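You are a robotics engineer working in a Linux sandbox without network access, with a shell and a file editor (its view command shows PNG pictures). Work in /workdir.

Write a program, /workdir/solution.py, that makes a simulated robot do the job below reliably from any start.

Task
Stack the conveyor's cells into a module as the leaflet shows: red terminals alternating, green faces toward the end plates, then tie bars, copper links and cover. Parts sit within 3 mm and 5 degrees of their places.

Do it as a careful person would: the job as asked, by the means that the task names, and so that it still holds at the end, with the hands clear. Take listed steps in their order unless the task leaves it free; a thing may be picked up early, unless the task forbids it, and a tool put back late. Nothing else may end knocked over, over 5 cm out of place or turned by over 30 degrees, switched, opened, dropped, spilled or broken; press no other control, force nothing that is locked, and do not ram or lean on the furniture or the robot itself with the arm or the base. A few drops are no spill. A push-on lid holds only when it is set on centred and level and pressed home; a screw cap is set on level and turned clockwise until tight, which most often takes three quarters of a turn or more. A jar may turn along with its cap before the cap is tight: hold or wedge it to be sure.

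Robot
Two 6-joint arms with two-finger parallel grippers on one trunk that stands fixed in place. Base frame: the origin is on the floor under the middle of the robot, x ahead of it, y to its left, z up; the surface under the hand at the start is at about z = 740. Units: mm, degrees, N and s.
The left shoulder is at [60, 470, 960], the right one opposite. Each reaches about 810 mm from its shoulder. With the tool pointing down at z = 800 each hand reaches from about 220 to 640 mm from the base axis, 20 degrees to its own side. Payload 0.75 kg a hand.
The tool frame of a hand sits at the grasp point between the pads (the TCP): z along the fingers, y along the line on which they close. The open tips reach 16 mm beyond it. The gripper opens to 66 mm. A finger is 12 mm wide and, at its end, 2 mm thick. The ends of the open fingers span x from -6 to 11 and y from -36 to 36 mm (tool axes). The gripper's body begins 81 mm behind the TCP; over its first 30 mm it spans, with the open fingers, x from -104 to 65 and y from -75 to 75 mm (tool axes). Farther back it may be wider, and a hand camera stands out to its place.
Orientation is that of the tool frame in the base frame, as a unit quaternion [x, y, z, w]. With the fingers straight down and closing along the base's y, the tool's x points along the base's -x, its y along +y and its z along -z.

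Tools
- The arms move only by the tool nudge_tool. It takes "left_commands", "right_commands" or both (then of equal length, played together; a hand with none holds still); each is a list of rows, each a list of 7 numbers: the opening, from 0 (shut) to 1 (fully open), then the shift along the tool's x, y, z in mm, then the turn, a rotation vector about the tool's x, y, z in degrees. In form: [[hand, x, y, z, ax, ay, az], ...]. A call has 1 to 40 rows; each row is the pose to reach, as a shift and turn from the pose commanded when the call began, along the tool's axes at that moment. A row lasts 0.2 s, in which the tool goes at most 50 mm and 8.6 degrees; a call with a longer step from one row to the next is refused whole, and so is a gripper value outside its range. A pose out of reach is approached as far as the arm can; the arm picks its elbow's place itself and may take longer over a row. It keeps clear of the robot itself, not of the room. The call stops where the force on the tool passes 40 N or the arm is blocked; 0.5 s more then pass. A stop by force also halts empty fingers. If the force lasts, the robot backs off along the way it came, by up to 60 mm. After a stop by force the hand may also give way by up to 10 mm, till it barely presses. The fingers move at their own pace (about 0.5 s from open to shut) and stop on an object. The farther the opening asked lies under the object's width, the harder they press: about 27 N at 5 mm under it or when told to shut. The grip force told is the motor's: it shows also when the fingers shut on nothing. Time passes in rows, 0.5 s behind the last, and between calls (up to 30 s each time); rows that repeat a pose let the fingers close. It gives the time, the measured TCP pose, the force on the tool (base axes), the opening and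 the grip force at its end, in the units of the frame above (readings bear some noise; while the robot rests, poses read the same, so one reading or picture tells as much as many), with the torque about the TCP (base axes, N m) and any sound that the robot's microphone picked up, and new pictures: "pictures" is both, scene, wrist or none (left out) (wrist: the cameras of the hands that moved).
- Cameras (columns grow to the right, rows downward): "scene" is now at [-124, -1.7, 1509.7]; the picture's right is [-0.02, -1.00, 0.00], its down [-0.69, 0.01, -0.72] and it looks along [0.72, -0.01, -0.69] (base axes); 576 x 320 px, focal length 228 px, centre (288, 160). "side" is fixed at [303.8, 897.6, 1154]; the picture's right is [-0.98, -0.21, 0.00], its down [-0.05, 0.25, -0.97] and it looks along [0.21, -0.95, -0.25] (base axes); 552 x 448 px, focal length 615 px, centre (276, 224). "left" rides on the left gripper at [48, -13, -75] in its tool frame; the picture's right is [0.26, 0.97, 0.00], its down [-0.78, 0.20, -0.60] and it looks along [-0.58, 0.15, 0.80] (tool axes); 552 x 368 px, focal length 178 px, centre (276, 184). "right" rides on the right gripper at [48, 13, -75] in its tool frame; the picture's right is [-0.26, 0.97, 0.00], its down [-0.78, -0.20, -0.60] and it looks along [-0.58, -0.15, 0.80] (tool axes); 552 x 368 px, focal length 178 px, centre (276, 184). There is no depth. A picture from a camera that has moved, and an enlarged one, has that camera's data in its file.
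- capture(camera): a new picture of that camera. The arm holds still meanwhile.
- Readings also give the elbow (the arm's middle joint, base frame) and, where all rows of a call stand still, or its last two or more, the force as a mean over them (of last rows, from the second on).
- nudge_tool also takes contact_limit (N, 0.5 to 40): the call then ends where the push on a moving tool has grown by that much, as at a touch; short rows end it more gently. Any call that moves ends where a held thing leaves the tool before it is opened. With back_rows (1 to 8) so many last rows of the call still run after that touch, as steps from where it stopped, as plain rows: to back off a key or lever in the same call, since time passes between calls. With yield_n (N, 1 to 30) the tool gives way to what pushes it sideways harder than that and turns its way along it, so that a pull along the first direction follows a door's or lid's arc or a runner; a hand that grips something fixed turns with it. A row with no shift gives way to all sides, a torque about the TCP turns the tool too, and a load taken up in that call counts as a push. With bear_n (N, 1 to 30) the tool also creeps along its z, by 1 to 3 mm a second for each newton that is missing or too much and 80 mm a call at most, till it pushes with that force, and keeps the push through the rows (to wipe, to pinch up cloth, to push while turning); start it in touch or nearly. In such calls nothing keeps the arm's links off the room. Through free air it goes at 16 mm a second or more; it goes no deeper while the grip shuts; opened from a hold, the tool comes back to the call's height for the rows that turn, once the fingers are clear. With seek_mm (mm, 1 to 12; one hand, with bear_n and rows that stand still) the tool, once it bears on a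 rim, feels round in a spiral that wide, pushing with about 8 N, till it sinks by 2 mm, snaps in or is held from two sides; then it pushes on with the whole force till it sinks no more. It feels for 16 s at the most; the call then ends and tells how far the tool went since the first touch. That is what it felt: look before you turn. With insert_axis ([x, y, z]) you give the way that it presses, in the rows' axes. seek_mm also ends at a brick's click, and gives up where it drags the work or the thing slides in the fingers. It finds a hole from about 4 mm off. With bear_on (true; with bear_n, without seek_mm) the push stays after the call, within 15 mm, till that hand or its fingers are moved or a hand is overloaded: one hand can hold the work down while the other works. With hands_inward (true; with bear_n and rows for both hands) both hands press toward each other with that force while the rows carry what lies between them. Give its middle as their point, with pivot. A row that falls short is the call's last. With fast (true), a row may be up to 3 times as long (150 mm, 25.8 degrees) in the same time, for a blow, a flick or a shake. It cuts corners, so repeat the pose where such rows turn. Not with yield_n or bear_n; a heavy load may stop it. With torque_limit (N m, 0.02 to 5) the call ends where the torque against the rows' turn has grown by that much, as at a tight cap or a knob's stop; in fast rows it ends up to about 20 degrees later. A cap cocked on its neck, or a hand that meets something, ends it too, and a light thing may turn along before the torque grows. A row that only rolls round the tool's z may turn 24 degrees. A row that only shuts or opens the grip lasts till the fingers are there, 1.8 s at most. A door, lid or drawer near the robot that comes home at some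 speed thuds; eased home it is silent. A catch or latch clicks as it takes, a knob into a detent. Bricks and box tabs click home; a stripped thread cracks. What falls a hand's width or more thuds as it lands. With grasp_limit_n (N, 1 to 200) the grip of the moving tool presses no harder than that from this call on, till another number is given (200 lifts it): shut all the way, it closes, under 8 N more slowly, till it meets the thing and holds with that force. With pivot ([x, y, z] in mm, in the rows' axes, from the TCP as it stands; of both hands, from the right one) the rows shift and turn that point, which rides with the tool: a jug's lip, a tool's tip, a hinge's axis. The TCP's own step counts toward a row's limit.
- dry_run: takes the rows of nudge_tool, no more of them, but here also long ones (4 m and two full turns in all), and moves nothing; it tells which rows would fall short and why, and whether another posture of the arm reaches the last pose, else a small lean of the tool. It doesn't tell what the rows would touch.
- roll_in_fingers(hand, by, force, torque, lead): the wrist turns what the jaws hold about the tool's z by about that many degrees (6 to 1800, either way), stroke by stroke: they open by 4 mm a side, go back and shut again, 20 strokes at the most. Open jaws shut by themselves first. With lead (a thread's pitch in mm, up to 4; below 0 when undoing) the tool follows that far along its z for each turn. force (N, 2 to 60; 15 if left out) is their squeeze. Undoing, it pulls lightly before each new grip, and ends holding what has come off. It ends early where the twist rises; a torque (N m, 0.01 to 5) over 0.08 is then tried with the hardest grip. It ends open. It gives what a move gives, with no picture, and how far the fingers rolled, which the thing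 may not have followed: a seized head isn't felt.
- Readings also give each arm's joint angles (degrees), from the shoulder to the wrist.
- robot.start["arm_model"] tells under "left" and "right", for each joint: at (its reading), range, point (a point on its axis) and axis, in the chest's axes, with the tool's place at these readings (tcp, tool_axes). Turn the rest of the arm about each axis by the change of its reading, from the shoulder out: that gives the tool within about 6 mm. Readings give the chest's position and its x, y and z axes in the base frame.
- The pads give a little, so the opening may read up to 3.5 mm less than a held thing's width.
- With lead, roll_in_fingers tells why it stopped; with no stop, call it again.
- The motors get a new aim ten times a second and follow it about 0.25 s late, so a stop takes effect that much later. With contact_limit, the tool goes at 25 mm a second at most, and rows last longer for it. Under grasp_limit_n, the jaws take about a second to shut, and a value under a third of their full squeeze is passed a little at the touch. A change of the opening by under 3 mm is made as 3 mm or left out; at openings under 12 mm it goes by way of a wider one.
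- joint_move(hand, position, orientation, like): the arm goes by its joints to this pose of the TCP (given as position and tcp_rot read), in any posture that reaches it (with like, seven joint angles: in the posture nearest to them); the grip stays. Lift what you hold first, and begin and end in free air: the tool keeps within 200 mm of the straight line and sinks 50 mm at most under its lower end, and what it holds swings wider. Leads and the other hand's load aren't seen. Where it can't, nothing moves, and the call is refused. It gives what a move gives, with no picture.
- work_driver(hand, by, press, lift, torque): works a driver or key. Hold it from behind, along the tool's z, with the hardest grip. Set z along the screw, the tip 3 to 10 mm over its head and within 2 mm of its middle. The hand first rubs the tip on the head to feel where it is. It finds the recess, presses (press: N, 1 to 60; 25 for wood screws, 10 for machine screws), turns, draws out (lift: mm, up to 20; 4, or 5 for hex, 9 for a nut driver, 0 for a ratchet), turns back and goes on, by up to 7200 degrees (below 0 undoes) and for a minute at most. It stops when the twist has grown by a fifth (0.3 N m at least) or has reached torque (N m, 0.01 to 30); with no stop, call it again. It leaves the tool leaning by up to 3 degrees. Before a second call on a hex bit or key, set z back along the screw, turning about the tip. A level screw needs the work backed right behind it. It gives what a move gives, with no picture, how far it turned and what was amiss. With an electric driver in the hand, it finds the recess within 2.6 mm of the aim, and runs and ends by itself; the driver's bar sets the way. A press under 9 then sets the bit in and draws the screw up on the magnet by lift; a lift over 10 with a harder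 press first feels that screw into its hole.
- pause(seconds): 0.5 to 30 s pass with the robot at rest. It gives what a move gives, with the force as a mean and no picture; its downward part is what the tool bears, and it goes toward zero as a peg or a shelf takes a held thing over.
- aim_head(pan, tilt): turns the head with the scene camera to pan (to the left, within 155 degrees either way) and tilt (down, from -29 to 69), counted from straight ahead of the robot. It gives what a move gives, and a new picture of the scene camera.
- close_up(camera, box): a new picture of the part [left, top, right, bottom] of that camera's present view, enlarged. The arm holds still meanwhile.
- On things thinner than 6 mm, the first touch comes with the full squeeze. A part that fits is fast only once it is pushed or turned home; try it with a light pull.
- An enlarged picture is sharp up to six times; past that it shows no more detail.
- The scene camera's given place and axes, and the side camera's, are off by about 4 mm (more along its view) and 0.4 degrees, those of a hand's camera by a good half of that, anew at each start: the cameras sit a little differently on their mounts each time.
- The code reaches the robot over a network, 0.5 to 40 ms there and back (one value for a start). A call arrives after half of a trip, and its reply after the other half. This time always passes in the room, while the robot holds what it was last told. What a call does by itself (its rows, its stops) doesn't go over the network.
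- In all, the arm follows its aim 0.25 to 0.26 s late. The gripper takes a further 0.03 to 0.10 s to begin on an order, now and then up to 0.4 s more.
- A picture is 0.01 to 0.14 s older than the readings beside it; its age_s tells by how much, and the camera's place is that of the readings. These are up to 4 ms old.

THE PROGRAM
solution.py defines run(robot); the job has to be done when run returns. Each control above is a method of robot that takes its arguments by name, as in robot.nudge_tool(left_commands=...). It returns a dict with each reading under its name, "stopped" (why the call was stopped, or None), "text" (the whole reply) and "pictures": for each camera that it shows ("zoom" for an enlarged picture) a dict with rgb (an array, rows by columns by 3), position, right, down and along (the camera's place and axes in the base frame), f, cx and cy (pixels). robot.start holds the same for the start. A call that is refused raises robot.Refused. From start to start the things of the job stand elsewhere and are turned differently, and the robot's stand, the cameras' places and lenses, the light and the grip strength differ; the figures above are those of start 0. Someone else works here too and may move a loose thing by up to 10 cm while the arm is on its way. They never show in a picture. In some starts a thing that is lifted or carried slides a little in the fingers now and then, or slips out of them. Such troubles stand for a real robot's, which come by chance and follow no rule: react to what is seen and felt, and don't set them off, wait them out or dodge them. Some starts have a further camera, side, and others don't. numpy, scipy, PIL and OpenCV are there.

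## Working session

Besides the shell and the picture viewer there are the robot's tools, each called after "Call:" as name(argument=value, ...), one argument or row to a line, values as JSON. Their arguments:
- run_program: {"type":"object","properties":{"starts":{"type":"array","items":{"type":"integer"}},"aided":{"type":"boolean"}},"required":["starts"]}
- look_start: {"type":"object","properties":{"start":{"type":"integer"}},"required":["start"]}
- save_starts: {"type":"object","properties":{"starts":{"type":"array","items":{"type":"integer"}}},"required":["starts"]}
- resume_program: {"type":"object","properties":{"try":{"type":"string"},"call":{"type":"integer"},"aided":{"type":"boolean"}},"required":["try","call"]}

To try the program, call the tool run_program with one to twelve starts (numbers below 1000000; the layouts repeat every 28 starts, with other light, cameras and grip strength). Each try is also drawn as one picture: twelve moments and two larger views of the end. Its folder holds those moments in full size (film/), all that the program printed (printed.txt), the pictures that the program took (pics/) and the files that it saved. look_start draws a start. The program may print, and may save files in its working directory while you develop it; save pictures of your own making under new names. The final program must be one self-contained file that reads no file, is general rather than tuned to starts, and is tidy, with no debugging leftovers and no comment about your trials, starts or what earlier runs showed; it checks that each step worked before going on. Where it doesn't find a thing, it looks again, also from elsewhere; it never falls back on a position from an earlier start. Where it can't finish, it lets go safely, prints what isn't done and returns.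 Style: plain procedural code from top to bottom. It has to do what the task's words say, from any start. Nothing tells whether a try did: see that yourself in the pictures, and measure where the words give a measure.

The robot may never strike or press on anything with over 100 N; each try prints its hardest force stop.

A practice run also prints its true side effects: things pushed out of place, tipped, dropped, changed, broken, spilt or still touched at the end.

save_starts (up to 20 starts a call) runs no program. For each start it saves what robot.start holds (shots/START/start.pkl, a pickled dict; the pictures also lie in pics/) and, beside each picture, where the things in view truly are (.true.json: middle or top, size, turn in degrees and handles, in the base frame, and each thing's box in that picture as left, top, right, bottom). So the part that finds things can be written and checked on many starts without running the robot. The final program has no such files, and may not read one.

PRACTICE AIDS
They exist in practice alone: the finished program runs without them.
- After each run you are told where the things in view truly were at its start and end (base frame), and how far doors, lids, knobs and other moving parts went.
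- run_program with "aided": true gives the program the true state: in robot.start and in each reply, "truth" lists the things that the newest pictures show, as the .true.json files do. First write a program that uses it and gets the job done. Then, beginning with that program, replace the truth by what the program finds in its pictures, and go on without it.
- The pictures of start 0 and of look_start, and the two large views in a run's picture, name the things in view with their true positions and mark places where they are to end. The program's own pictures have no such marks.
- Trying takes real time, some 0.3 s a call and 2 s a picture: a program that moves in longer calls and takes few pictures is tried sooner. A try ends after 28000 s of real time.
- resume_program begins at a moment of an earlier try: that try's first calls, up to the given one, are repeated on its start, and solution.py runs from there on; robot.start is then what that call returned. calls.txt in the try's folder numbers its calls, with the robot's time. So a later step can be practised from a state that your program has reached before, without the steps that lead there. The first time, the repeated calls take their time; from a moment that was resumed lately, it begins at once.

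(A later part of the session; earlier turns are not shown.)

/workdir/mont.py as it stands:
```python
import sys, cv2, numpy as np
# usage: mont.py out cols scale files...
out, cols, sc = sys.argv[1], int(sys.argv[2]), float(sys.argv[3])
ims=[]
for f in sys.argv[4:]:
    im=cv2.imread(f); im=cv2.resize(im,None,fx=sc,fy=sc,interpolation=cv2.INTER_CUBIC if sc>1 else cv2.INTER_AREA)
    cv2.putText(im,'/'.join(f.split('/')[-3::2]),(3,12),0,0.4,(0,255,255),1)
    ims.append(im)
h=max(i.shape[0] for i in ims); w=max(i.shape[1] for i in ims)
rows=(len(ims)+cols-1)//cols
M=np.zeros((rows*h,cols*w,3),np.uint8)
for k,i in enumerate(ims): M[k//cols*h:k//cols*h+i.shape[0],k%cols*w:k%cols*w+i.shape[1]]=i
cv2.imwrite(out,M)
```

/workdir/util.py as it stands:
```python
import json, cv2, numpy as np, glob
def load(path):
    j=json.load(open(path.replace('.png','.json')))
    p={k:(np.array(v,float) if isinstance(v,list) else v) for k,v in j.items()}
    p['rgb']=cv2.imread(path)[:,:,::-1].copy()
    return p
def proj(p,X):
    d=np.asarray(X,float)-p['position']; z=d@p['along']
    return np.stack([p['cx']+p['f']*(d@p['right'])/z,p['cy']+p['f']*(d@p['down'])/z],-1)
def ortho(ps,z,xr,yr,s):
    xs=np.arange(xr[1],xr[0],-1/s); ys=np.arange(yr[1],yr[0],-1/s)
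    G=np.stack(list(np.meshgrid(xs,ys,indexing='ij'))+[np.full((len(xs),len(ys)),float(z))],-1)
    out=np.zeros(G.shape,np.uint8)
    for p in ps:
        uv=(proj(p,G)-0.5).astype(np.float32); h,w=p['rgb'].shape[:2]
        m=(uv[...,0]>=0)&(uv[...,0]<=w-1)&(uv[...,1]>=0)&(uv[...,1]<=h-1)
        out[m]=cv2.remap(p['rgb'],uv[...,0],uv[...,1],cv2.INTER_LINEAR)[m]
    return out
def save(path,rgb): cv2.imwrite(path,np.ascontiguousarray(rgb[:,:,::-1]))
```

View /workdir/tmp/m.png

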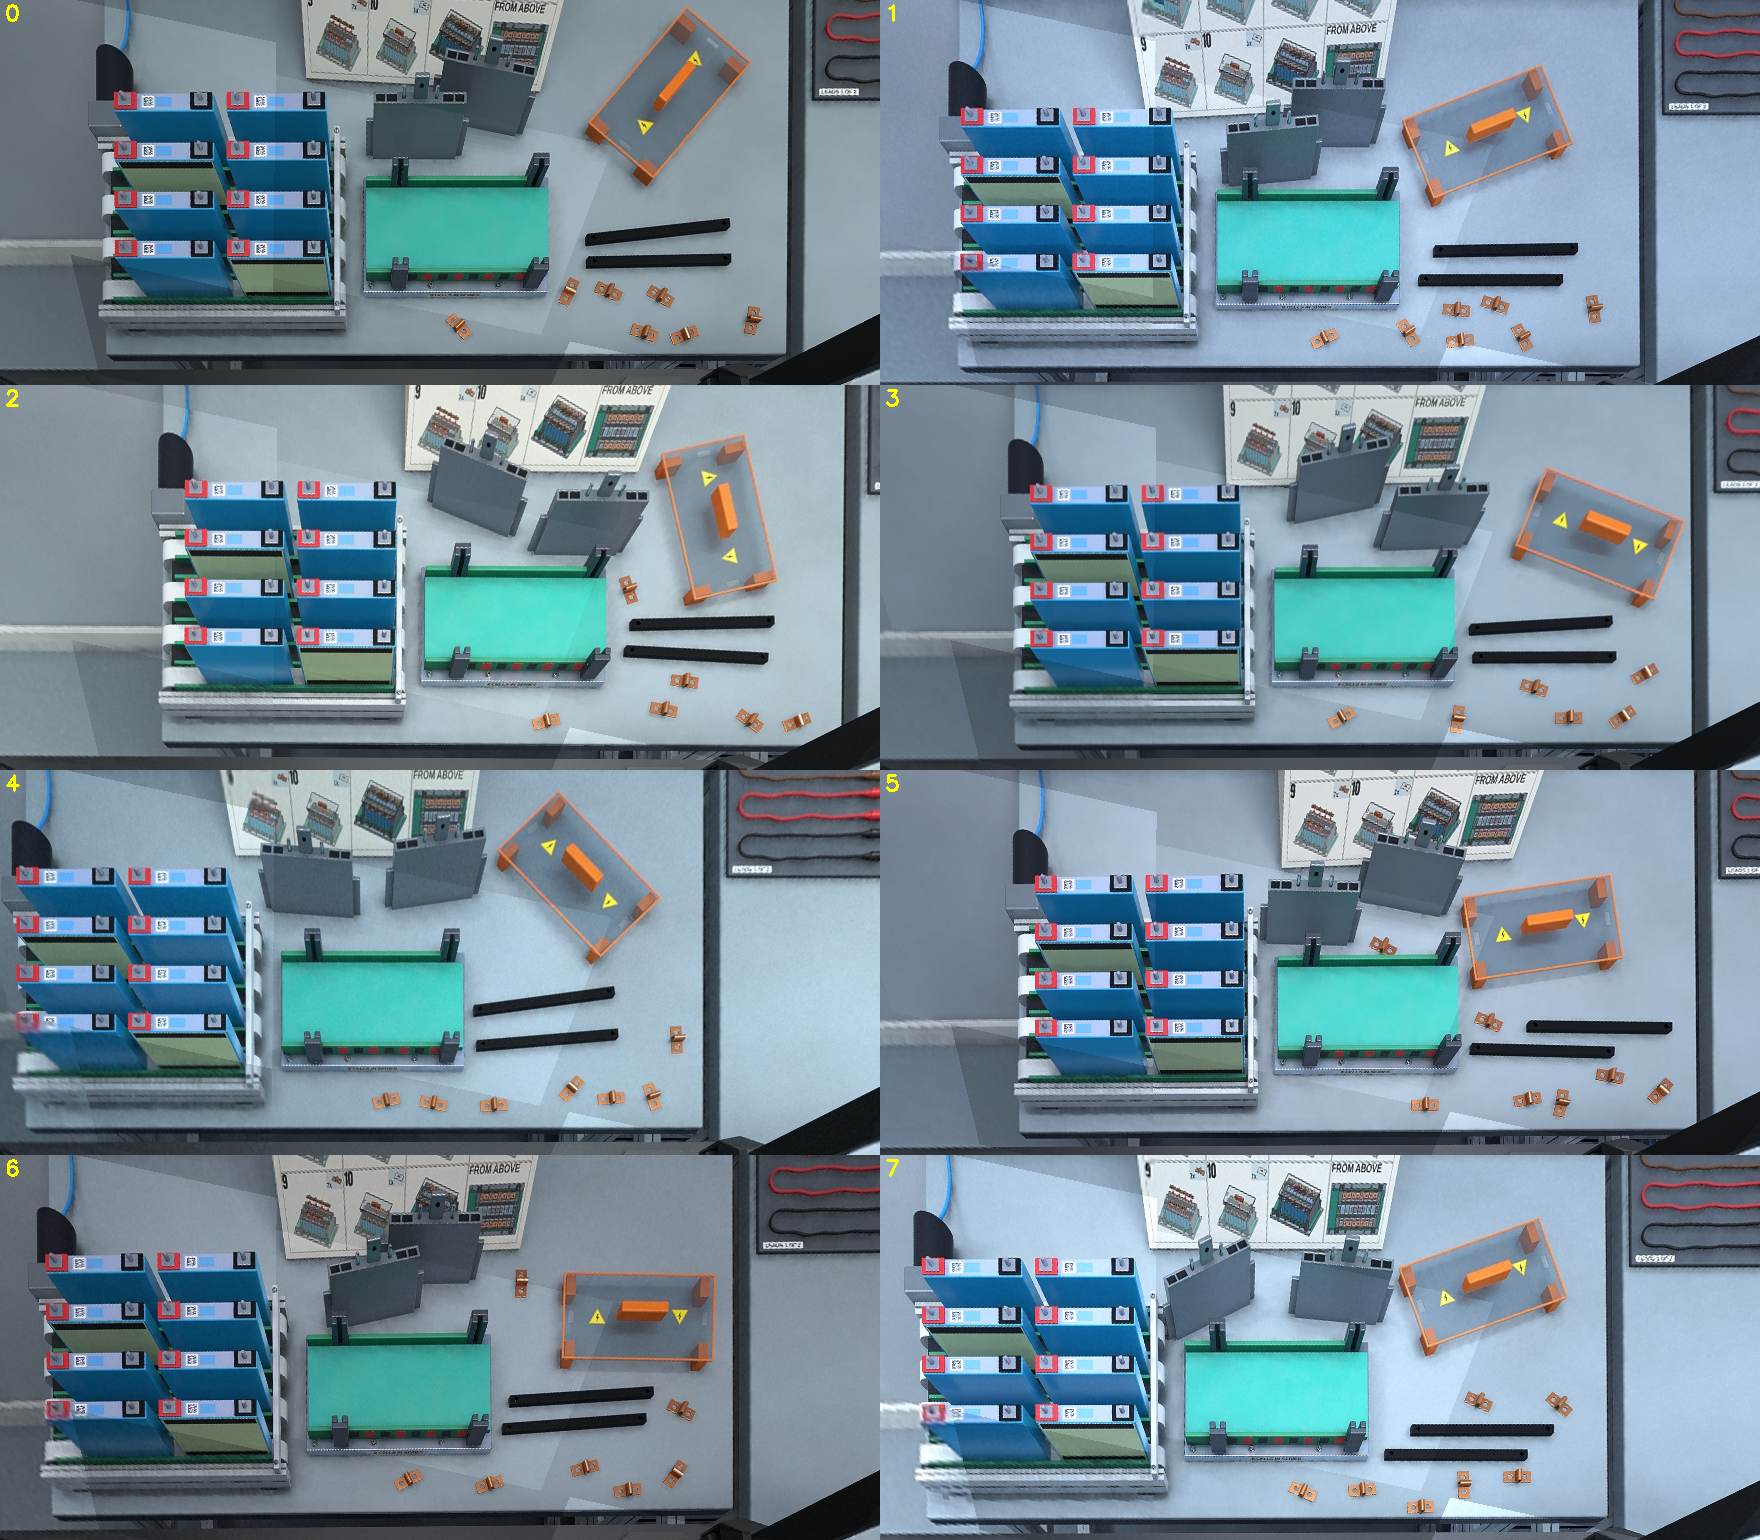

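```bash
cd /workdir; python3 -c "
import json,glob
import numpy as np
P=[];B=[];L=[];C=[]
for s in range(28):
    T={}
    for f in glob.glob(f'shots/{s}/pics/*.true.json'):
        for t in json.load(open(f))['things']:
            T[(t['name'],tuple(t['centre']))]=t
    cy=min(c[1] for (n,c) in T if 'cell' in n)
    g=sorted((c[0],c[1]-cy,T[n,c]['yaw']) for (n,c) in T if 'green' in n)
    print(s,cy,g,set(T[n,c]['yaw'] for (n,c) in T if 'cell' in n),[(int(c[0]),int(c[1]-cy),int(T[n,c]['yaw'])) for (n,c) in T if 'plate' in n],[(int(c[0]),int(c[1]-cy),int(T[n,c]['yaw'])) for (n,c) in T if 'bar' in n])
    L+=[(c[0],c[1]-cy) for (n,c) in T if 'link' in n]
L=np.array(L); print(L.min(0),L.max(0)); print(L[L[:,0]>420])
"
cat > solution.py <<'EOF'
import numpy as np, cv2
from scipy.spatial.transform import Rotation as R

def run(robot):
    r = robot.joint_move(hand='left', position=[250, 600, 1050], orientation=[0,1,0,0])
    q = (R.from_euler('z', 25, degrees=True) * R.from_euler('y', -55, degrees=True) * R.from_quat([0,1,0,0])).as_quat()
    r = robot.joint_move(hand='right', position=[670, -150, 1020], orientation=list(q))
    print(r['text'])
    r = robot.capture(camera='right')
    for y in (0, 55, 110, 165):
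        for x in (120, 205, 290, 375):
            r = robot.close_up(camera='right', box=[x, y, x+92, y+61])
EOF
```

```text
0 117.0 [(333.0, 0.0, -180.0), (477.0, 166.0, -180.0)] {-180.0} [(663, -331, -12), (608, -218, 0)] [(412, -658, -89), (464, -656, -84)]
1 167.0 [(333.0, 0.0, -180.0), (477.0, 166.0, -180.0)] {-180.0} [(655, -332, 0), (590, -225, 5)] [(400, -622, -90), (454, -649, -89)]
2 17.0 [(333.0, 0.0, -180.0), (477.0, 166.0, -180.0)] {-180.0} [(598, -406, 0), (656, -219, -22)] [(407, -624, -93), (464, -634, -88)]
3 67.0 [(333.0, 0.0, -180.0), (477.0, 166.0, -180.0)] {-180.0} [(610, -400, 2), (672, -241, 12)] [(400, -622, -90), (458, -616, -87)]
4 267.0 [(333.0, 0.0, -180.0), (477.0, 166.0, -180.0)] {-180.0} [(664, -399, 8), (643, -184, -4)] [(404, -608, -85), (473, -602, -82)]
5 67.0 [(333.0, 0.0, -180.0), (477.0, 166.0, -180.0)] {-180.0} [(661, -359, -11), (598, -187, -2)] [(388, -611, -92), (430, -715, -91)]
6 217.0 [(333.0, 0.0, -180.0), (477.0, 166.0, -180.0)] {-180.0} [(667, -346, 0), (601, -248, 12)] [(399, -606, -86), (448, -619, -87)]
7 217.0 [(333.0, 0.0, -180.0), (477.0, 166.0, -180.0)] {-180.0} [(613, -401, -6), (611, -176, 27)] [(358, -615, -90), (403, -663, -90)]
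8 167.0 [(333.0, 0.0, -180.0), (477.0, 166.0, -180.0)] {-180.0} [(637, -418, -14), (648, -211, 10)] [(412, -614, -90), (446, -622, -90)]
9 117.0 [(333.0, 0.0, -180.0), (477.0, 166.0, -180.0)] {-180.0} [(651, -375, 2), (618, -148, 0)] [(411, -601, -89), (456, -636, -89)]
10 167.0 [(333.0, 0.0, -180.0), (477.0, 166.0, -180.0)] {-180.0} [(657, -354, 9), (595, -202, -7)] [(379, -616, -90), (447, -628, -90)]
11 117.0 [(333.0, 0.0, -180.0), (477.0, 166.0, -180.0)] {-180.0} [(637, -408, -25), (621, -202, 27)] [(402, -738, 87), (479, -651, -91)]
12 17.0 [(383.0, 0.0, -180.0), (527.0, 166.0, -180.0)] {-180.0} [(661, -417, 17), (668, -170, -16)] [(435, -641, -91), (556, -609, -79)]
13 267.0 [(333.0, 0.0, -180.0), (477.0, 166.0, -180.0)] {-180.0} [(655, -365, 8), (634, -164, -2)] [(400, -622, -90), (446, -644, -88)]
14 117.0 [(333.0, 0.0, -180.0), (477.0, 166.0, -180.0)] {-180.0} [(677, -363, -8), (602, -187, 10)] [(408, -624, -92), (452, -603, -89)]
15 167.0 [(333.0, 0.0, -180.0), (477.0, 166.0, -180.0)] {-180.0} [(644, -393, -24), (636, -187, -16)] [(394, -619, -89), (481, -621, -85)]
16 117.0 [(383.0, 0.0, -180.0), (527.0, 166.0, -180.0)] {-180.0} [(712, -394, 0), (653, -253, 5)] [(463, -615, -90), (503, -613, -89)]
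17 167.0 [(333.0, 0.0, -180.0), (477.0, 166.0, -180.0)] {-180.0} [(647, -400, 1), (620, -199, 3)] [(400, -632, -91), (467, -611, -100)]
18 117.0 [(333.0, 0.0, -180.0), (477.0, 166.0, -180.0)] {-180.0} [(661, -355, -13), (597, -202, 6)] [(408, -601, -91), (478, -666, -89)]
19 67.0 [(383.0, 0.0, -180.0), (527.0, 166.0, -180.0)] {-180.0} [(697, -407, -7), (703, -198, -21)] [(388, -516, -92), (498, -649, -89)]
20 67.0 [(333.0, 0.0, -180.0), (477.0, 166.0, -180.0)] {-180.0} [(594, -393, -8), (678, -288, 20)] [(403, -613, -94), (459, -637, -90)]
21 167.0 [(333.0, 0.0, -180.0), (477.0, 166.0, -180.0)] {-180.0} [(672, -317, -3), (625, -164, 3)] [(517, -625, -84), (441, -638, -87)]
22 67.0 [(383.0, 0.0, -180.0), (527.0, 166.0, -180.0)] {1.0, -180.0} [(645, -396, -5), (666, -209, 18)] [(457, -616, -90), (497, -660, -86)]
23 167.0 [(333.0, 0.0, -180.0), (477.0, 166.0, -180.0)] {-180.0} [(658, -401, 7), (619, -209, -12)] [(405, -641, -91), (459, -633, -90)]
24 167.0 [(333.0, 0.0, -180.0), (477.0, 166.0, -180.0)] {-180.0} [(658, -374, -10), (650, -188, -16)] [(386, -609, -87), (470, -657, -87)]
25 117.0 [(333.0, 0.0, -180.0), (477.0, 166.0, -180.0)] {-180.0} [(612, -419, 10), (614, -178, -11)] [(406, -716, 91), (493, -608, 97)]
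26 67.0 [(383.0, 0.0, -180.0), (527.0, 166.0, -180.0)] {-180.0} [(714, -354, 9), (683, -157, -7)] [(450, -622, -90), (541, -672, 96)]
27 117.0 [(383.0, 0.0, -180.0), (527.0, 166.0, -180.0)] {-180.0} [(708, -402, 0), (669, -190, 11)] [(456, -640, -89), (529, -613, 100)]
[ 266. -855.] [ 659. -243.]
[[ 582. -327.]
 [ 444. -518.]
 [ 554. -502.]
 [ 493. -819.]
 [ 444. -502.]
 [ 443. -571.]
 [ 446. -649.]
 [ 440. -791.]
 [ 659. -496.]
 [ 557. -499.]
 [ 457. -822.]]
```

Call:
run_program(
  starts=[7],
  aided=true,
)

```text
start 7: the program ran to its end; ended at 5 s after 19 calls; force stops 0; side effects: none; picture: runs/006_start7/film.png
truly, at the start (base frame, mm): green-faced short cell middle [333.0, 217.0, 842.0], turned -180.0 degrees; short cell middle [405.0, 217.0, 842.0], turned -180.0 degrees; short cell middle [477.0, 217.0, 842.0], turned -180.0 degrees; short cell middle [549.0, 217.0, 842.0], turned -180.0 degrees; short cell middle [333.0, 383.0, 842.0], turned -180.0 degrees; short cell middle [405.0, 383.0, 842.0], turned -180.0 degrees; short cell middle [549.0, 383.0, 842.0], turned -180.0 degrees; green-faced short cell middle [477.0, 383.0, 842.0], turned -180.0 degrees; eared end plate middle [613.0, -184.0, 802.0], turned -6.0 degrees; tie bar middle [358.0, -398.0, 745.0], turned -90.0 degrees; eared end plate middle [611.0, 41.0, 802.0], turned 27.0 degrees; tie bar middle [403.0, -446.0, 745.0], turned -90.0 degrees; copper link middle [266.0, -337.0, 745.0], turned 92.0 degrees; copper link middle [294.0, -123.0, 745.0], turned -114.0 degrees; copper link middle [297.0, -230.0, 745.0], turned 95.0 degrees; copper link middle [320.0, -512.0, 745.0], turned 90.0 degrees
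truly, at the end (base frame, mm): green-faced short cell middle [333.0, 217.0, 842.0], turned -180.0 degrees; short cell middle [405.0, 217.0, 842.0], turned -180.0 degrees; short cell middle [477.0, 217.0, 842.0], turned -180.0 degrees; short cell middle [549.0, 217.0, 842.0], turned -180.0 degrees; short cell middle [333.0, 383.0, 842.0], turned -180.0 degrees; short cell middle [405.0, 383.0, 842.0], turned -180.0 degrees; short cell middle [549.0, 383.0, 842.0], turned -180.0 degrees; green-faced short cell middle [477.0, 383.0, 842.0], turned -180.0 degrees; eared end plate middle [613.0, -184.0, 802.0], turned -6.0 degrees; tie bar middle [358.0, -398.0, 745.0], turned -90.0 degrees; eared end plate middle [611.0, 41.0, 802.0], turned 27.0 degrees; tie bar middle [403.0, -446.0, 745.0], turned -90.0 degrees; copper link middle [266.0, -337.0, 745.0], turned 92.0 degrees; copper link middle [294.0, -123.0, 745.0], turned -114.0 degrees; copper link middle [297.0, -230.0, 745.0], turned 95.0 degrees; copper link middle [320.0, -512.0, 745.0], turned 90.0 degrees
time_s: 4.5
left_position: [250.8, 599.9, 1047.0]
left_tcp_rot: [0.001, 1.0, -0.005, -0.008]
left_force: [1.9, 1.9, 1.1]
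left_ft_torque: [-0.04, 0.06, 0.03]
left_finger_gap: 66.0
left_finger_force: 0.0
left_joint angles: [-34.3, -23.5, 0.0, 115.9, 0.0, 88.7, -34.4]
left_elbow: [6.2, 432.9, 1259.1]
right_position: [666.9, -151.1, 1006.1]
right_tcp_rot: [-0.191, 0.874, 0.096, 0.436]
right_force: [-6.5, -3.4, -0.2]
right_ft_torque: [-0.04, 0.12, -0.05]
right_finger_gap: 66.0
right_finger_force: 0.2
right_joint angles: [28.6, 37.2, 0.0, 59.8, -5.9, 30.3, 7.4]
right_elbow: [261.0, -361.1, 1163.1]
chest position: [0.0, -0.0, 960.1]
chest axes: [[1.0, 0.0, 0.0], [0.0, 1.0, 0.0], [0.0, 0.0, 1.0]]
head pan, tilt: [2.3, 45.4]
```

```bash
cd /workdir; grep -o '"name": "[a-z -]*cell", "centre": [^]]*], "size": [^]]*], "yaw": [-0-9.]*' shots/22/pics/000_scene.true.json; python3 -c "
from util import *
fs=sorted(glob.glob('runs/006_start7/pics/*_zoom.png'))
ps=[load(f) for f in fs]
p=load(sorted(glob.glob('runs/006_start7/pics/*_right.png'))[-1])
S=6
M=cv2.resize(p['rgb'],None,fx=S,fy=S)
for q in ps:
    k=q['f']/p['f']; x0=p['cx']-q['cx']/k; y0=p['cy']-q['cy']/k
    A=np.array([[S/k,0,x0*S],[0,S/k,y0*S]])
    w=cv2.warpAffine(q['rgb'],A,(M.shape[1],M.shape[0])); m=cv2.warpAffine(np.ones(q['rgb'].shape[:2],np.uint8),A,(M.shape[1],M.shape[0]),flags=0)
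    m=cv2.erode(m,np.ones((3,3)))
    M[m>0]=w[m>0]
save('tmp/m.png',M[:226*6,120*6:467*6][::-1,::-1])
"
```

```text
"name": "green-faced short cell", "centre": [383.0, 67.0, 842.0], "size": [26.0, 148.0, 104.0], "yaw": -180.0
"name": "short cell", "centre": [455.0, 67.0, 842.0], "size": [26.0, 148.0, 104.0], "yaw": -180.0
"name": "short cell", "centre": [527.0, 67.0, 842.0], "size": [26.0, 148.0, 104.0], "yaw": -180.0
"name": "short cell", "centre": [599.0, 67.0, 842.0], "size": [26.0, 148.0, 104.0], "yaw": -180.0
"name": "short cell", "centre": [382.0, 275.0, 842.0], "size": [26.0, 148.0, 104.0], "yaw": 1.0
"name": "short cell", "centre": [455.0, 233.0, 842.0], "size": [26.0, 148.0, 104.0], "yaw": -180.0
"name": "short cell", "centre": [599.0, 233.0, 842.0], "size": [26.0, 148.0, 104.0], "yaw": -180.0
"name": "green-faced short cell", "centre": [527.0, 233.0, 842.0], "size": [26.0, 148.0, 104.0], "yaw": -180.0
```

View /workdir/tmp/m.png

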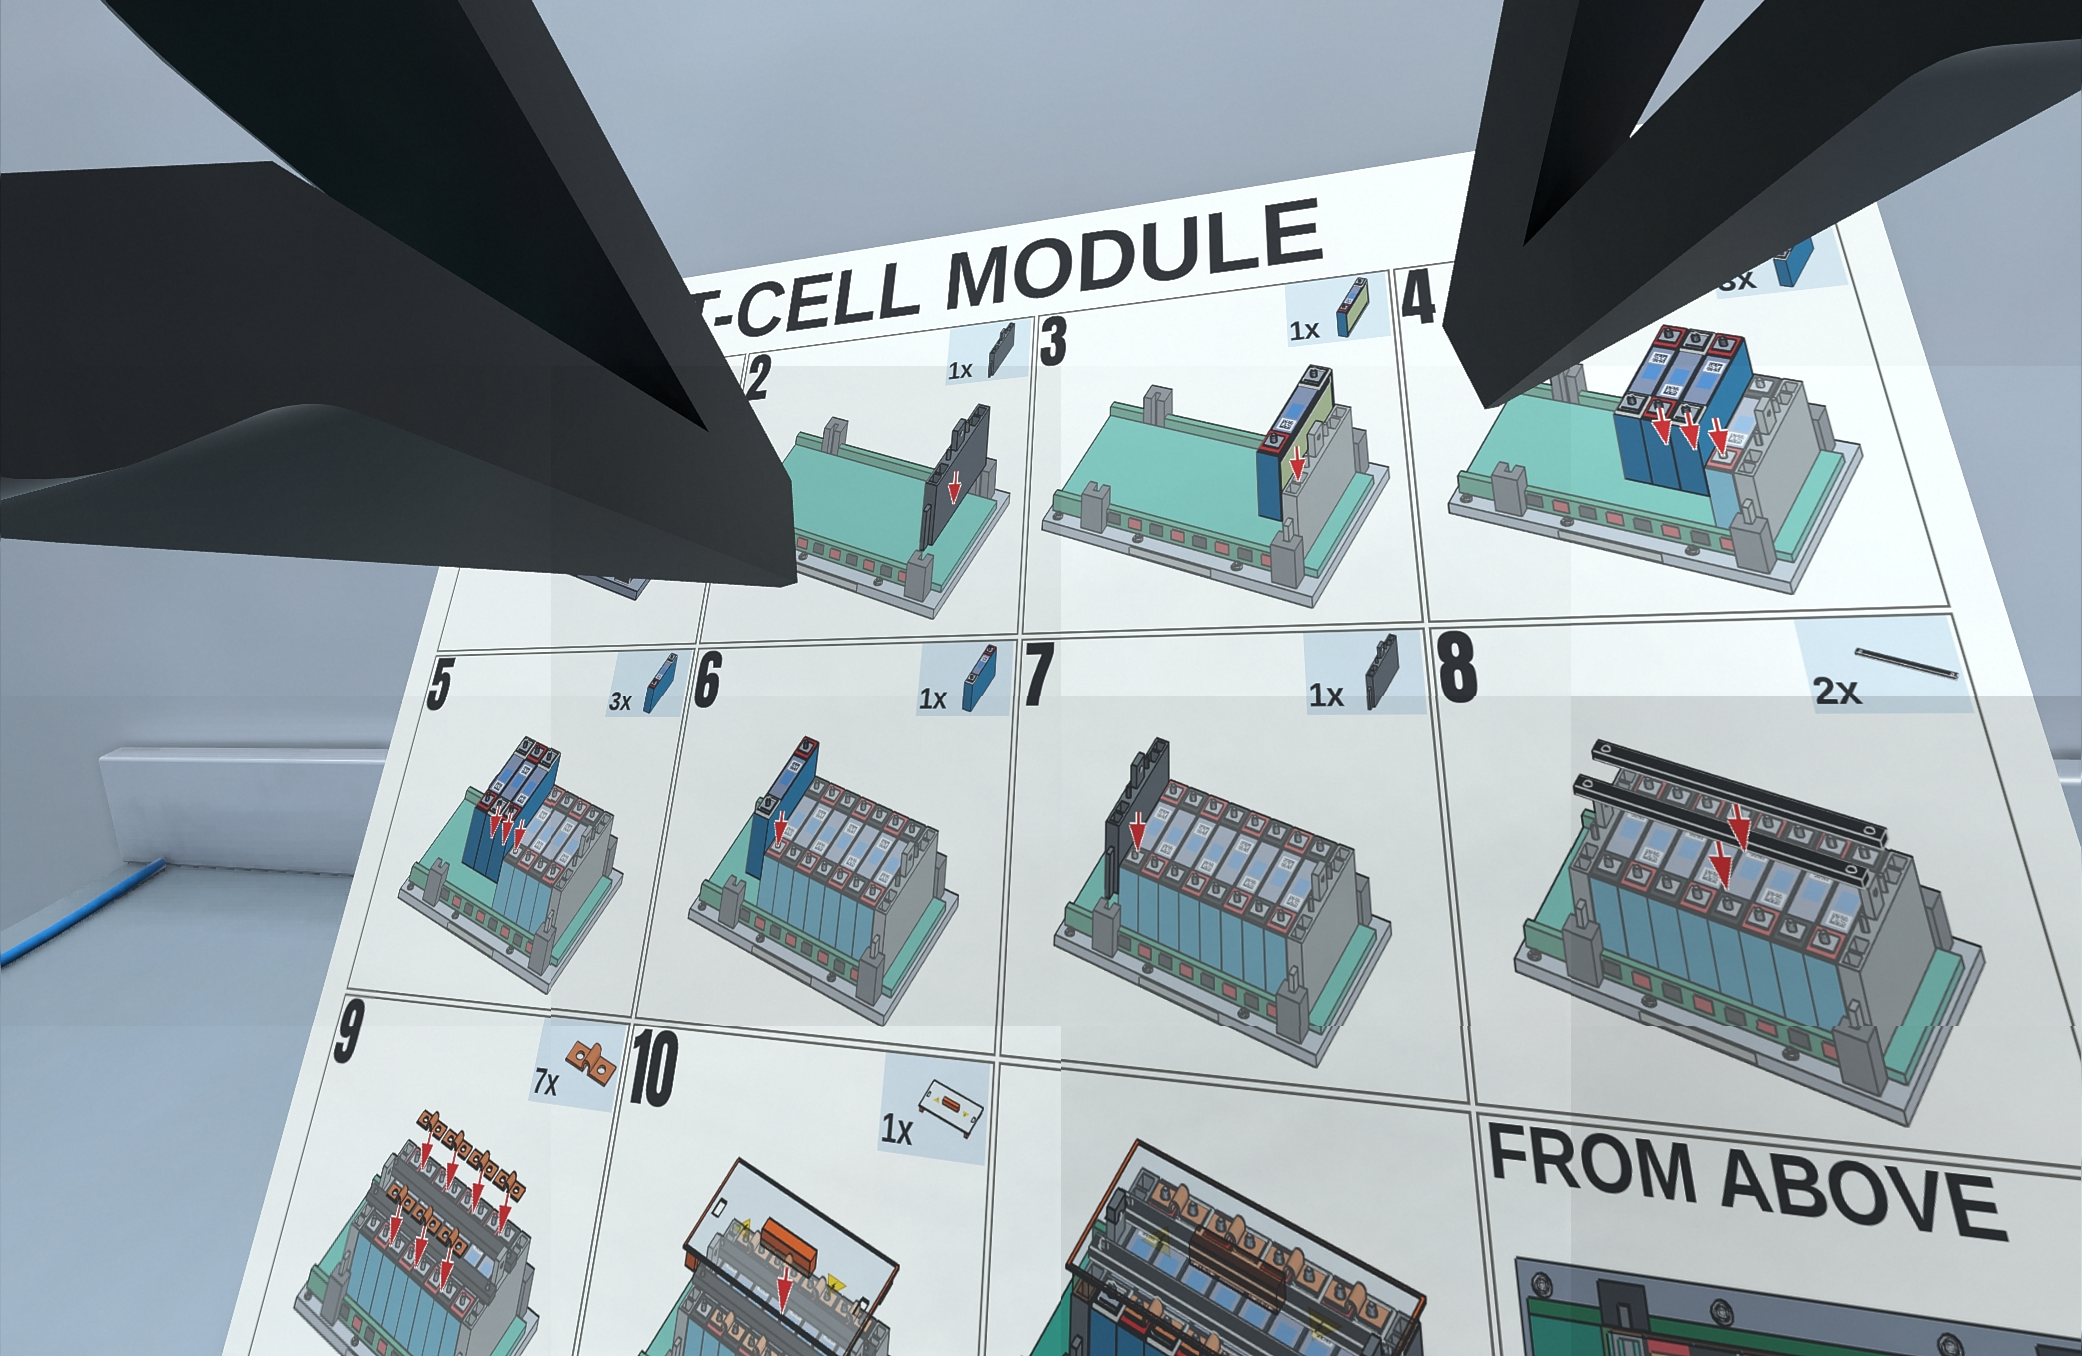

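```bash
cd /workdir
cat > kin.py <<'EOF'
import numpy as np
from scipy.spatial.transform import Rotation as R
def Rx(a): return R.from_euler('x',a,degrees=True).as_matrix()
def Ry(a): return R.from_euler('y',a,degrees=True).as_matrix()
def Rz(a): return R.from_euler('z',a,degrees=True).as_matrix()
SG={'left':-1,'right':1}
def fk(h,q):
    s=SG[h]; q=[q[i] for i in (0,1,3,4,5,6)] if len(q)==7 else q
    p=np.array([60,-470.*s,960]); M=Rz(s*q[0])@Ry(q[1]); p=p+M@[60,0,300]
    M=M@Ry(q[2]); p=p+M@[0,0,300]; M=M@Rz(s*q[3])@Ry(q[4])@Rz(s*q[5]); p=p+M@[0,0,200]
    return p,M
def ik(h,p,M,flip=False):
    s=SG[h]; w=np.array(p)-200*M[:,2]-[60,-470.*s,960]
    a=np.degrees(np.arctan2(w[1],w[0])); r=np.hypot(w[0],w[1]); d=np.linalg.norm(w); L=np.hypot(60,300); o=np.degrees(np.arctan2(60,300))
    b=np.degrees(np.arccos(np.clip((d*d-L*L-9e4)/(600*L),-1,1)))
    up=np.degrees(np.arctan2(r,w[2])-np.arctan2(300*np.sin(np.radians(b)),L+300*np.cos(np.radians(b))))
    q2=up-o; q4=b+o
    N=(Rz(a)@Ry(q2+q4)).T@M
    e=R.from_matrix(N).as_euler('ZYZ',degrees=True)
    if flip: e=np.array([(e[0])%360-180,-e[1],(e[2])%360-180])
    return np.array([s*a,q2,q4,s*e[0],e[1],s*e[2]]),d
EOF
python3 -c "
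from kin import *
import pickle
for s in (0,5,12):
  d=pickle.load(open(f'shots/{s}/start.pkl','rb'))
  for h in SG:
    m=d['arm_model'][h]
    p,M=fk(h,m['at']); print(p.round(2),d[h+'_position'],m['tcp'],R.from_matrix(M).as_quat().round(3),d[h+'_tcp_rot'],ik(h,p,M)[0].round(2),m['at'])
"
cat > solution.py <<'EOF'
import numpy as np, cv2, pickle, time
from scipy.spatial.transform import Rotation as R

def run(robot):
    log=[]
    def rec(tag,r,cmd=None):
        log.append((tag,{k:v for k,v in r.items() if k!='pictures'},None if cmd is None else cmd.copy(),time.time()))
    rec('s',robot.start)
    r = robot.joint_move(hand='left', position=[250, 600, 1050], orientation=[0,1,0,0])
    D=R.from_quat([0,1,0,0]).as_matrix()
    for P in ([435,-200,950.],[300,-500,850.]):
        c=np.array(P)
        r = robot.joint_move(hand='right', position=list(c), orientation=[0,1,0,0]); rec('jm',r,c)
        r = robot.pause(seconds=2); rec('pause',r,c)
        for ax in range(3):
            for sg,n in ((1,10),(-1,20),(1,10)):
                for i in range(n):
                    d=np.zeros(3); d[ax]=sg*1.0
                    r=robot.nudge_tool(right_commands=[[1]+list(D.T@d)+[0,0,0]]); c=c+d; rec('step',r,c)
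        r = robot.pause(seconds=20); rec('pause',r,c)
    for i in range(5):
        r=robot.capture(camera='right'); rec('cap',r)
    pickle.dump(log,open('log.pkl','wb'))
EOF
```

```text
[351.59   1.01 973.03] [351.7, 1.1, 973.7] [351.5, 1.3, 13.6] [ 0.003  1.     0.008 -0.006] [0.003, 1.0, 0.008, -0.005] [ 58.09  47.21  32.57   0.11 101.34  57.73] [58.09, 47.21, 0.0, 32.57, 0.11, 101.34, 57.73]
[ 413.07 -384.67 1018.81] [412.8, -384.8, 1019.2] [412.7, -384.8, 59.1] [-0.002  1.    -0.002 -0.007] [-0.001, 1.0, -0.003, -0.007] [ 1.363e+01  1.690e+00  9.584e+01 -8.000e-02  8.333e+01  1.345e+01] [13.63, 1.69, 0.0, 95.84, -0.08, 83.33, 13.45]
[351.8    7.73 972.67] [351.6, 7.9, 973.2] [351.7, 8.0, 13.3] [ 0.003  1.     0.008 -0.006] [0.003, 1.0, 0.009, -0.005] [5.772e+01 4.469e+01 3.735e+01 5.000e-02 9.913e+01 5.739e+01] [57.72, 44.69, 0.0, 37.35, 0.05, 99.13, 57.39]
[ 417.61 -351.99 1001.92] [417.4, -352.3, 1002.3] [417.3, -352.2, 42.2] [-0.001  1.    -0.001 -0.006] [0.0, 1.0, -0.001, -0.006] [18.2   4.58 95.47  0.12 80.69 18.1 ] [18.2, 4.58, 0.0, 95.47, 0.12, 80.69, 18.1]
[401.44 588.23 964.79] [401.2, 588.0, 965.2] [401.1, 588.1, 5.1] [-0.001  1.    -0.005 -0.014] [-0.002, 1.0, -0.005, -0.013] [-1.9120e+01  4.0500e+00  1.0347e+02  4.0000e-02  7.4140e+01 -1.8980e+01] [-19.12, 4.05, 0.0, 103.47, 0.04, 74.14, -18.98]
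[ 361.01 -323.16 1075.81] [360.7, -323.4, 1076.1] [360.7, -323.4, 116.1] [-0.001  1.    -0.003 -0.006] [-0.001, 1.0, -0.003, -0.005] [ 2.601e+01 -4.210e+00  9.188e+01 -1.000e-02  9.309e+01  2.584e+01] [26.01, -4.21, 0.0, 91.88, -0.01, 93.09, 25.84]
```

Call:
run_program(
  starts=[0],
  aided=true,
)

```text
start 0: the program ran to its end; ended at 224 s after 252 calls; force stops 0; side effects: none; picture: runs/007_start0/film.png
truly, at the start (base frame, mm): green-faced short cell middle [333.0, 117.0, 842.0], turned -180.0 degrees; short cell middle [405.0, 117.0, 842.0], turned -180.0 degrees; short cell middle [477.0, 117.0, 842.0], turned -180.0 degrees; short cell middle [549.0, 117.0, 842.0], turned -180.0 degrees; short cell middle [333.0, 283.0, 842.0], turned -180.0 degrees; short cell middle [405.0, 283.0, 842.0], turned -180.0 degrees; short cell middle [549.0, 283.0, 842.0], turned -180.0 degrees; green-faced short cell middle [477.0, 283.0, 842.0], turned -180.0 degrees; eared end plate middle [663.0, -214.0, 802.0], turned -12.0 degrees; tie bar middle [412.0, -541.0, 745.0], turned -89.0 degrees; eared end plate middle [608.0, -101.0, 802.0], turned 0.0 degrees; tie bar middle [464.0, -539.0, 745.0], turned -84.0 degrees; copper link middle [282.0, -592.0, 745.0], turned 112.0 degrees; copper link middle [360.0, -454.0, 745.0], turned -114.0 degrees; copper link middle [286.0, -519.0, 745.0], turned 72.0 degrees; copper link middle [308.0, -714.0, 745.0], turned -10.0 degrees
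truly, at the end (base frame, mm): green-faced short cell middle [333.0, 117.0, 842.0], turned -180.0 degrees; short cell middle [405.0, 117.0, 842.0], turned -180.0 degrees; short cell middle [477.0, 117.0, 842.0], turned -180.0 degrees; short cell middle [549.0, 117.0, 842.0], turned -180.0 degrees; short cell middle [333.0, 283.0, 842.0], turned -180.0 degrees; short cell middle [405.0, 283.0, 842.0], turned -180.0 degrees; short cell middle [549.0, 283.0, 842.0], turned -180.0 degrees; green-faced short cell middle [477.0, 283.0, 842.0], turned -180.0 degrees; eared end plate middle [663.0, -214.0, 802.0], turned -12.0 degrees; tie bar middle [412.0, -541.0, 745.0], turned -89.0 degrees; eared end plate middle [608.0, -101.0, 802.0], turned 0.0 degrees; tie bar middle [464.0, -539.0, 745.0], turned -84.0 degrees; copper link middle [282.0, -592.0, 745.0], turned 112.0 degrees; copper link middle [360.0, -454.0, 745.0], turned -114.0 degrees; copper link middle [286.0, -519.0, 745.0], turned 72.0 degrees; copper link middle [308.0, -714.0, 745.0], turned -10.0 degrees
```

```bash
cd /workdir; ls runs; find . -name log.pkl
```

```text
003_start0
004_start0
005_start0
005_start1
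005_start10
005_start11
005_start2
005_start3
005_start4
005_start5
005_start6
005_start7
005_start8
005_start9
006_start7
007_start0
./runs/007_start0/log.pkl
```

```bash
cd /workdir; python3 -c "
from kin import *
import pickle
np.set_printoptions(suppress=True,linewidth=200,precision=2)
L=pickle.load(open('runs/007_start0/log.pkl','rb'))
D=R.from_quat([0,1,0,0]).as_matrix()
t0=L[0][3]; ts=0
for i,(tag,r,c,t) in enumerate(L):
    if c is not None and (i<124 and (i%2==0 or tag!='step') or tag!='step'):
        qc=ik('right',c,D)[0]; q=np.array(r['right_joint angles'])[[0,1,3,4,5,6]]
        print(tag,'%.2f %.2f'%(t-t0,r['time_s']-ts),c,np.array(r['right_position'])-c,(q-qc),r['right_force'])
    elif c is None: print(tag,t-t0)
    t0=t; ts=r['time_s']
"
```

```text
s 0.0
jm 2.54 3.70 [ 435. -200.  950.] [-5.4 -1.8 -6.4] [ 0.15  0.34  0.77  0.1   0.39 -0.25] [-4.4, -3.1, -0.8]
pause 1.42 2.50 [ 435. -200.  950.] [-4.2 -1.9 -6.3] [ 0.05  0.44  0.67  0.1   0.29 -0.25] [-2.6, -2.9, 0.6]
step 0.49 0.70 [ 437. -200.  950.] [-4.8 -2.1 -7.6] [ 0.09  0.42  0.87  0.1   0.11 -0.11] [-4.2, -2.2, -0.5]
step 0.53 0.70 [ 439. -200.  950.] [-5.2 -1.7 -7.3] [ 0.13  0.3   1.08  0.1  -0.08  0.03] [-3.7, -2.7, -0.9]
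step 0.53 0.70 [ 441. -200.  950.] [-4.7 -1.4 -6.8] [ 0.18  0.17  1.1   0.1  -0.27  0.18] [-3.5, -2.2, -0.5]
step 0.87 0.70 [ 443. -200.  950.] [-4.6 -1.4 -6.4] [ 0.12  0.15  1.11  0.1  -0.26  0.12] [-4.0, -3.0, -1.7]
step 0.61 0.70 [ 445. -200.  950.] [-3.6 -1.3 -7.8] [ 0.06  0.52  0.84  0.   -0.16  0.06] [-3.7, -3.1, -1.9]
step 0.52 0.70 [ 443. -200.  950.] [-1.5 -1.3 -7.8] [-0.08  0.85  0.21  0.    0.04 -0.08] [-0.5, -0.8, 0.5]
step 0.47 0.70 [ 441. -200.  950.] [-0.1 -1.9 -8.7] [-0.22  1.17 -0.1   0.    0.23 -0.22] [2.2, 2.5, 1.1]
step 0.49 0.70 [ 439. -200.  950.] [ -0.9  -2.4 -12.3] [-0.17  1.5   0.08 -0.    0.12 -0.27] [4.3, 3.6, 0.7]
step 0.59 0.70 [ 437. -200.  950.] [  0.1  -1.8 -12.9] [-0.21  1.72 -0.23  0.    0.31 -0.21] [4.9, 3.5, 1.0]
step 0.63 0.70 [ 435. -200.  950.] [ -0.1  -1.4 -14.9] [-0.15  2.04 -0.23 -0.    0.29 -0.15] [5.5, 4.5, -0.3]
step 0.84 0.70 [ 433. -200.  950.] [ -0.7  -1.7 -14.1] [-0.1   1.85 -0.13  0.    0.38 -0.1 ] [5.7, 2.5, 0.0]
step 0.47 0.80 [ 431. -200.  950.] [  0.6  -1.9 -14.4] [-0.25  2.07 -0.32 -0.    0.36 -0.15] [5.7, 4.1, -0.1]
step 0.47 0.70 [ 429. -200.  950.] [  0.1  -1.8 -14.7] [-0.19  1.98 -0.22  0.    0.33 -0.19] [6.2, 3.7, -0.5]
step 0.52 0.70 [ 427. -200.  950.] [ -0.4  -0.9 -14.6] [-0.04  1.99 -0.2   0.    0.31 -0.04] [5.2, 3.1, -0.1]
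step 0.56 0.70 [ 425. -200.  950.] [ -1.7  -1.8 -14.8] [-0.09  1.8   0.21  0.    0.18 -0.09] [4.9, 3.1, 0.4]
step 0.47 0.70 [ 427. -200.  950.] [ -3.9  -1.7 -14.6] [0.06 1.49 0.7  0.   0.01 0.06] [1.7, 1.7, -0.1]
step 0.48 0.70 [ 429. -200.  950.] [ -5.4  -1.7 -14. ] [ 0.21  1.08  1.08  0.   -0.17  0.21] [-2.2, -0.1, -1.4]
step 0.96 0.70 [ 431. -200.  950.] [ -3.6  -1.1 -10. ] [ 0.15  0.77  0.78 -0.   -0.14  0.15] [-2.8, -1.4, -1.7]
step 0.58 0.70 [ 433. -200.  950.] [-4.2 -0.3 -7. ] [ 0.3   0.55  0.67  0.   -0.02  0.3 ] [-3.2, -2.5, -1.3]
step 0.64 0.70 [ 435. -200.  950.] [-4.6 -1.5 -7. ] [ 0.15  0.24  0.97 -0.   -0.21  0.25] [-3.6, -3.7, -0.1]
step 0.48 0.70 [ 435. -198.  950.] [-2.9 -2.4 -7. ] [-0.05  0.41  0.83 -0.   -0.24  0.05] [-3.4, -2.8, -1.5]
step 0.44 0.70 [ 435. -196.  950.] [-3.  -3.5 -7.1] [-0.15  0.27  1.1  -0.   -0.27 -0.15] [-3.9, -3.7, -0.6]
step 0.46 0.70 [ 435. -194.  950.] [-2.7 -3.2 -7. ] [-0.15  0.34  0.97  0.   -0.21 -0.15] [-4.3, -4.1, -1.1]
step 0.45 0.70 [ 435. -192.  950.] [-2.4 -3.6 -6.5] [-0.15  0.3   0.84  0.   -0.15 -0.15] [-3.8, -1.6, -0.2]
step 0.97 0.70 [ 435. -190.  950.] [-3.  -3.9 -7. ] [-0.15  0.17  1.12  0.   -0.19 -0.25] [-4.2, -4.2, -1.1]
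step 0.49 0.70 [ 435. -192.  950.] [-2.8 -1.8 -6.9] [ 0.05  0.5   0.64  0.   -0.05 -0.05] [-3.4, -2.7, -0.7]
step 0.60 0.70 [ 435. -194.  950.] [-2.7  0.3 -6.8] [0.25 0.74 0.27 0.   0.09 0.15] [-2.4, -1.5, -1.2]
step 0.55 0.70 [ 435. -196.  950.] [-1.5  0.5 -6.9] [ 0.15  0.97 -0.1  -0.    0.23  0.25] [0.6, 0.3, 1.4]
step 0.62 0.80 [ 435. -198.  950.] [-1.7  1.1 -7.9] [ 0.25  1.21 -0.27 -0.    0.36  0.25] [2.6, 2.2, 1.2]
step 0.69 0.70 [ 435. -200.  950.] [ -2.9   0.7 -10.5] [ 0.25  1.34 -0.03 -0.    0.39  0.25] [4.2, 3.1, 1.2]
step 0.52 0.70 [ 435. -202.  950.] [ -1.8  -0.2 -12.4] [0.15 1.56 0.01 0.   0.23 0.15] [3.8, 3.8, 1.8]
step 1.02 0.70 [ 435. -204.  950.] [ -2.    0.8 -13.2] [ 0.25  1.79 -0.04  0.    0.15  0.25] [4.2, 3.8, 0.1]
step 0.53 0.70 [ 435. -206.  950.] [ -1.4   0.7 -14.3] [ 0.15  1.91 -0.2  -0.    0.18  0.15] [4.3, 3.9, -0.1]
step 0.57 0.70 [ 435. -208.  950.] [ -0.9   0.8 -15. ] [ 0.16  2.14 -0.35  0.    0.31  0.16] [5.4, 4.1, -0.4]
step 0.67 0.70 [ 435. -210.  950.] [ -1.6   1.  -15.3] [ 0.17  2.06 -0.19 -0.    0.23  0.17] [4.7, 3.5, -0.8]
step 0.59 0.70 [ 435. -208.  950.] [ -1.7  -1.1 -15.2] [-0.04  1.84  0.15  0.    0.11 -0.04] [3.3, 1.7, -0.6]
step 0.84 0.80 [ 435. -206.  950.] [ -1.6  -3.  -14.9] [-0.25  1.61  0.5  -0.   -0.02 -0.25] [0.6, 1.9, -1.3]
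step 0.57 0.70 [ 435. -204.  950.] [ -2.1  -2.6 -13.4] [-0.15  1.39  0.66  0.   -0.05 -0.15] [-1.5, -0.2, -1.1]
step 1.02 0.70 [ 435. -202.  950.] [ -1.8  -3.8 -12. ] [-0.25  1.06  0.71  0.   -0.07 -0.25] [-2.0, -1.7, -0.8]
step 0.49 0.80 [ 435. -200.  950.] [ -1.5  -3.3 -10.2] [-0.15  0.84  0.67 -0.   -0.11 -0.25] [-2.7, -2.1, -1.1]
step 0.64 0.70 [ 435. -200.  952.] [ -1.9  -2.5 -10.7] [-0.15  1.02  0.63  0.   -0.15 -0.15] [-1.1, -0.2, -1.7]
step 0.69 0.70 [ 435. -200.  954.] [ -2.6  -2.6 -12.2] [-0.05  1.1   0.79  0.   -0.19 -0.15] [-2.1, -1.8, -1.8]
step 0.52 0.80 [ 435. -200.  956.] [ -2.5  -2.7 -12.5] [-0.05  1.09  0.75 -0.   -0.13 -0.05] [-1.6, -1.6, -1.9]
step 0.72 0.70 [ 435. -200.  958.] [ -2.5  -2.5 -12.9] [-0.05  1.17  0.71  0.   -0.18 -0.05] [-2.3, -0.3, -2.2]
step 0.69 0.70 [ 435. -200.  960.] [ -2.8  -3.  -14.5] [-0.05  1.24  0.88  0.   -0.22 -0.05] [-2.2, -1.2, -2.3]
step 1.12 0.80 [ 435. -200.  958.] [ -2.6  -2.9 -12.1] [-0.05  1.17  0.61  0.    0.12 -0.05] [-2.2, -2.1, -1.3]
step 0.73 0.70 [ 435. -200.  956.] [-2.2 -2.2 -9.7] [-0.05  1.09  0.35 -0.    0.37 -0.05] [-0.2, -0.4, -0.4]
step 0.64 0.70 [ 435. -200.  954.] [-1.2 -1.5 -7.7] [-0.05  1.    0.09  0.    0.31 -0.05] [3.4, 2.2, 1.0]
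step 0.59 0.70 [ 435. -200.  952.] [-0.4 -1.1 -6.1] [-0.05  0.92 -0.17  0.    0.35 -0.05] [2.4, 0.6, 1.8]
step 0.62 0.70 [ 435. -200.  950.] [-0.2 -0.6 -4.8] [-0.05  0.84 -0.23 -0.    0.39 -0.05] [1.3, 1.0, 2.1]
step 0.68 0.80 [ 435. -200.  948.] [-0.5 -1.1 -4.8] [-0.05  0.75 -0.18  0.    0.33 -0.05] [2.0, 2.0, 1.7]
step 0.68 0.70 [ 435. -200.  946.] [-0.2 -0.8 -3.7] [-0.05  0.66 -0.23  0.    0.37 -0.05] [0.7, 0.4, 1.6]
step 1.08 0.70 [ 435. -200.  944.] [ 0.  -0.7 -2.4] [-0.05  0.57 -0.38 -0.    0.51 -0.05] [1.8, 1.1, 1.5]
step 0.65 0.80 [ 435. -200.  942.] [ 0.1 -0.5 -2.2] [-0.05  0.57 -0.42  0.    0.45 -0.05] [0.7, 0.2, 1.8]
step 0.64 0.70 [ 435. -200.  940.] [ 0.  -0.6 -2.3] [-0.05  0.57 -0.36  0.    0.49 -0.05] [1.3, 0.9, 2.3]
step 0.69 0.70 [ 435. -200.  942.] [-0.1 -0.7 -4.6] [-0.05  0.67 -0.12  0.    0.05 -0.05] [0.4, 1.3, 1.2]
step 0.74 0.80 [ 435. -200.  944.] [-1.  -1.3 -6.9] [-0.05  0.77  0.22 -0.    0.01 -0.05] [-0.2, -0.7, -0.3]
step 0.64 0.70 [ 435. -200.  946.] [-1.4 -1.7 -8.9] [-0.05  0.86  0.47  0.   -0.13 -0.05] [-1.2, -0.4, -0.1]
step 0.65 0.70 [ 435. -200.  948.] [ -2.4  -2.4 -10.5] [-0.05  0.95  0.62  0.   -0.07 -0.05] [-3.6, -2.2, -1.4]
step 0.93 0.70 [ 435. -200.  950.] [ -2.5  -2.6 -12.3] [-0.05  1.04  0.87 -0.   -0.31 -0.05] [-2.0, -2.3, -2.0]
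pause 12.00 20.50 [ 435. -200.  950.] [ -1.9  -1.6 -10. ] [-0.05  0.94  0.47 -0.   -0.11 -0.05] [0.4, -0.7, 0.2]
jm 1.83 1.90 [ 300. -500.  850.] [-1.7  1.2 -3.5] [ 0.23  1.13 -0.21 -0.    0.28  0.33] [2.0, 0.0, -0.6]
pause 1.58 2.50 [ 300. -500.  850.] [-2.2  1.3 -3.7] [ 0.23  1.13 -0.11 -0.    0.18  0.33] [3.2, -0.2, -1.2]
pause 10.73 20.50 [ 300. -500.  850.] [-3.9  0.4 -3.7] [ 0.03  0.73  0.29 -0.    0.08  0.13] [1.2, -0.2, -1.8]
cap 1.0626225471496582Traceback (most recent call last):
  File "<string>", line 13, in <module>
    t0=t; ts=r['time_s']
             ~^^^^^^^^^^
KeyError: 'time_s'
```

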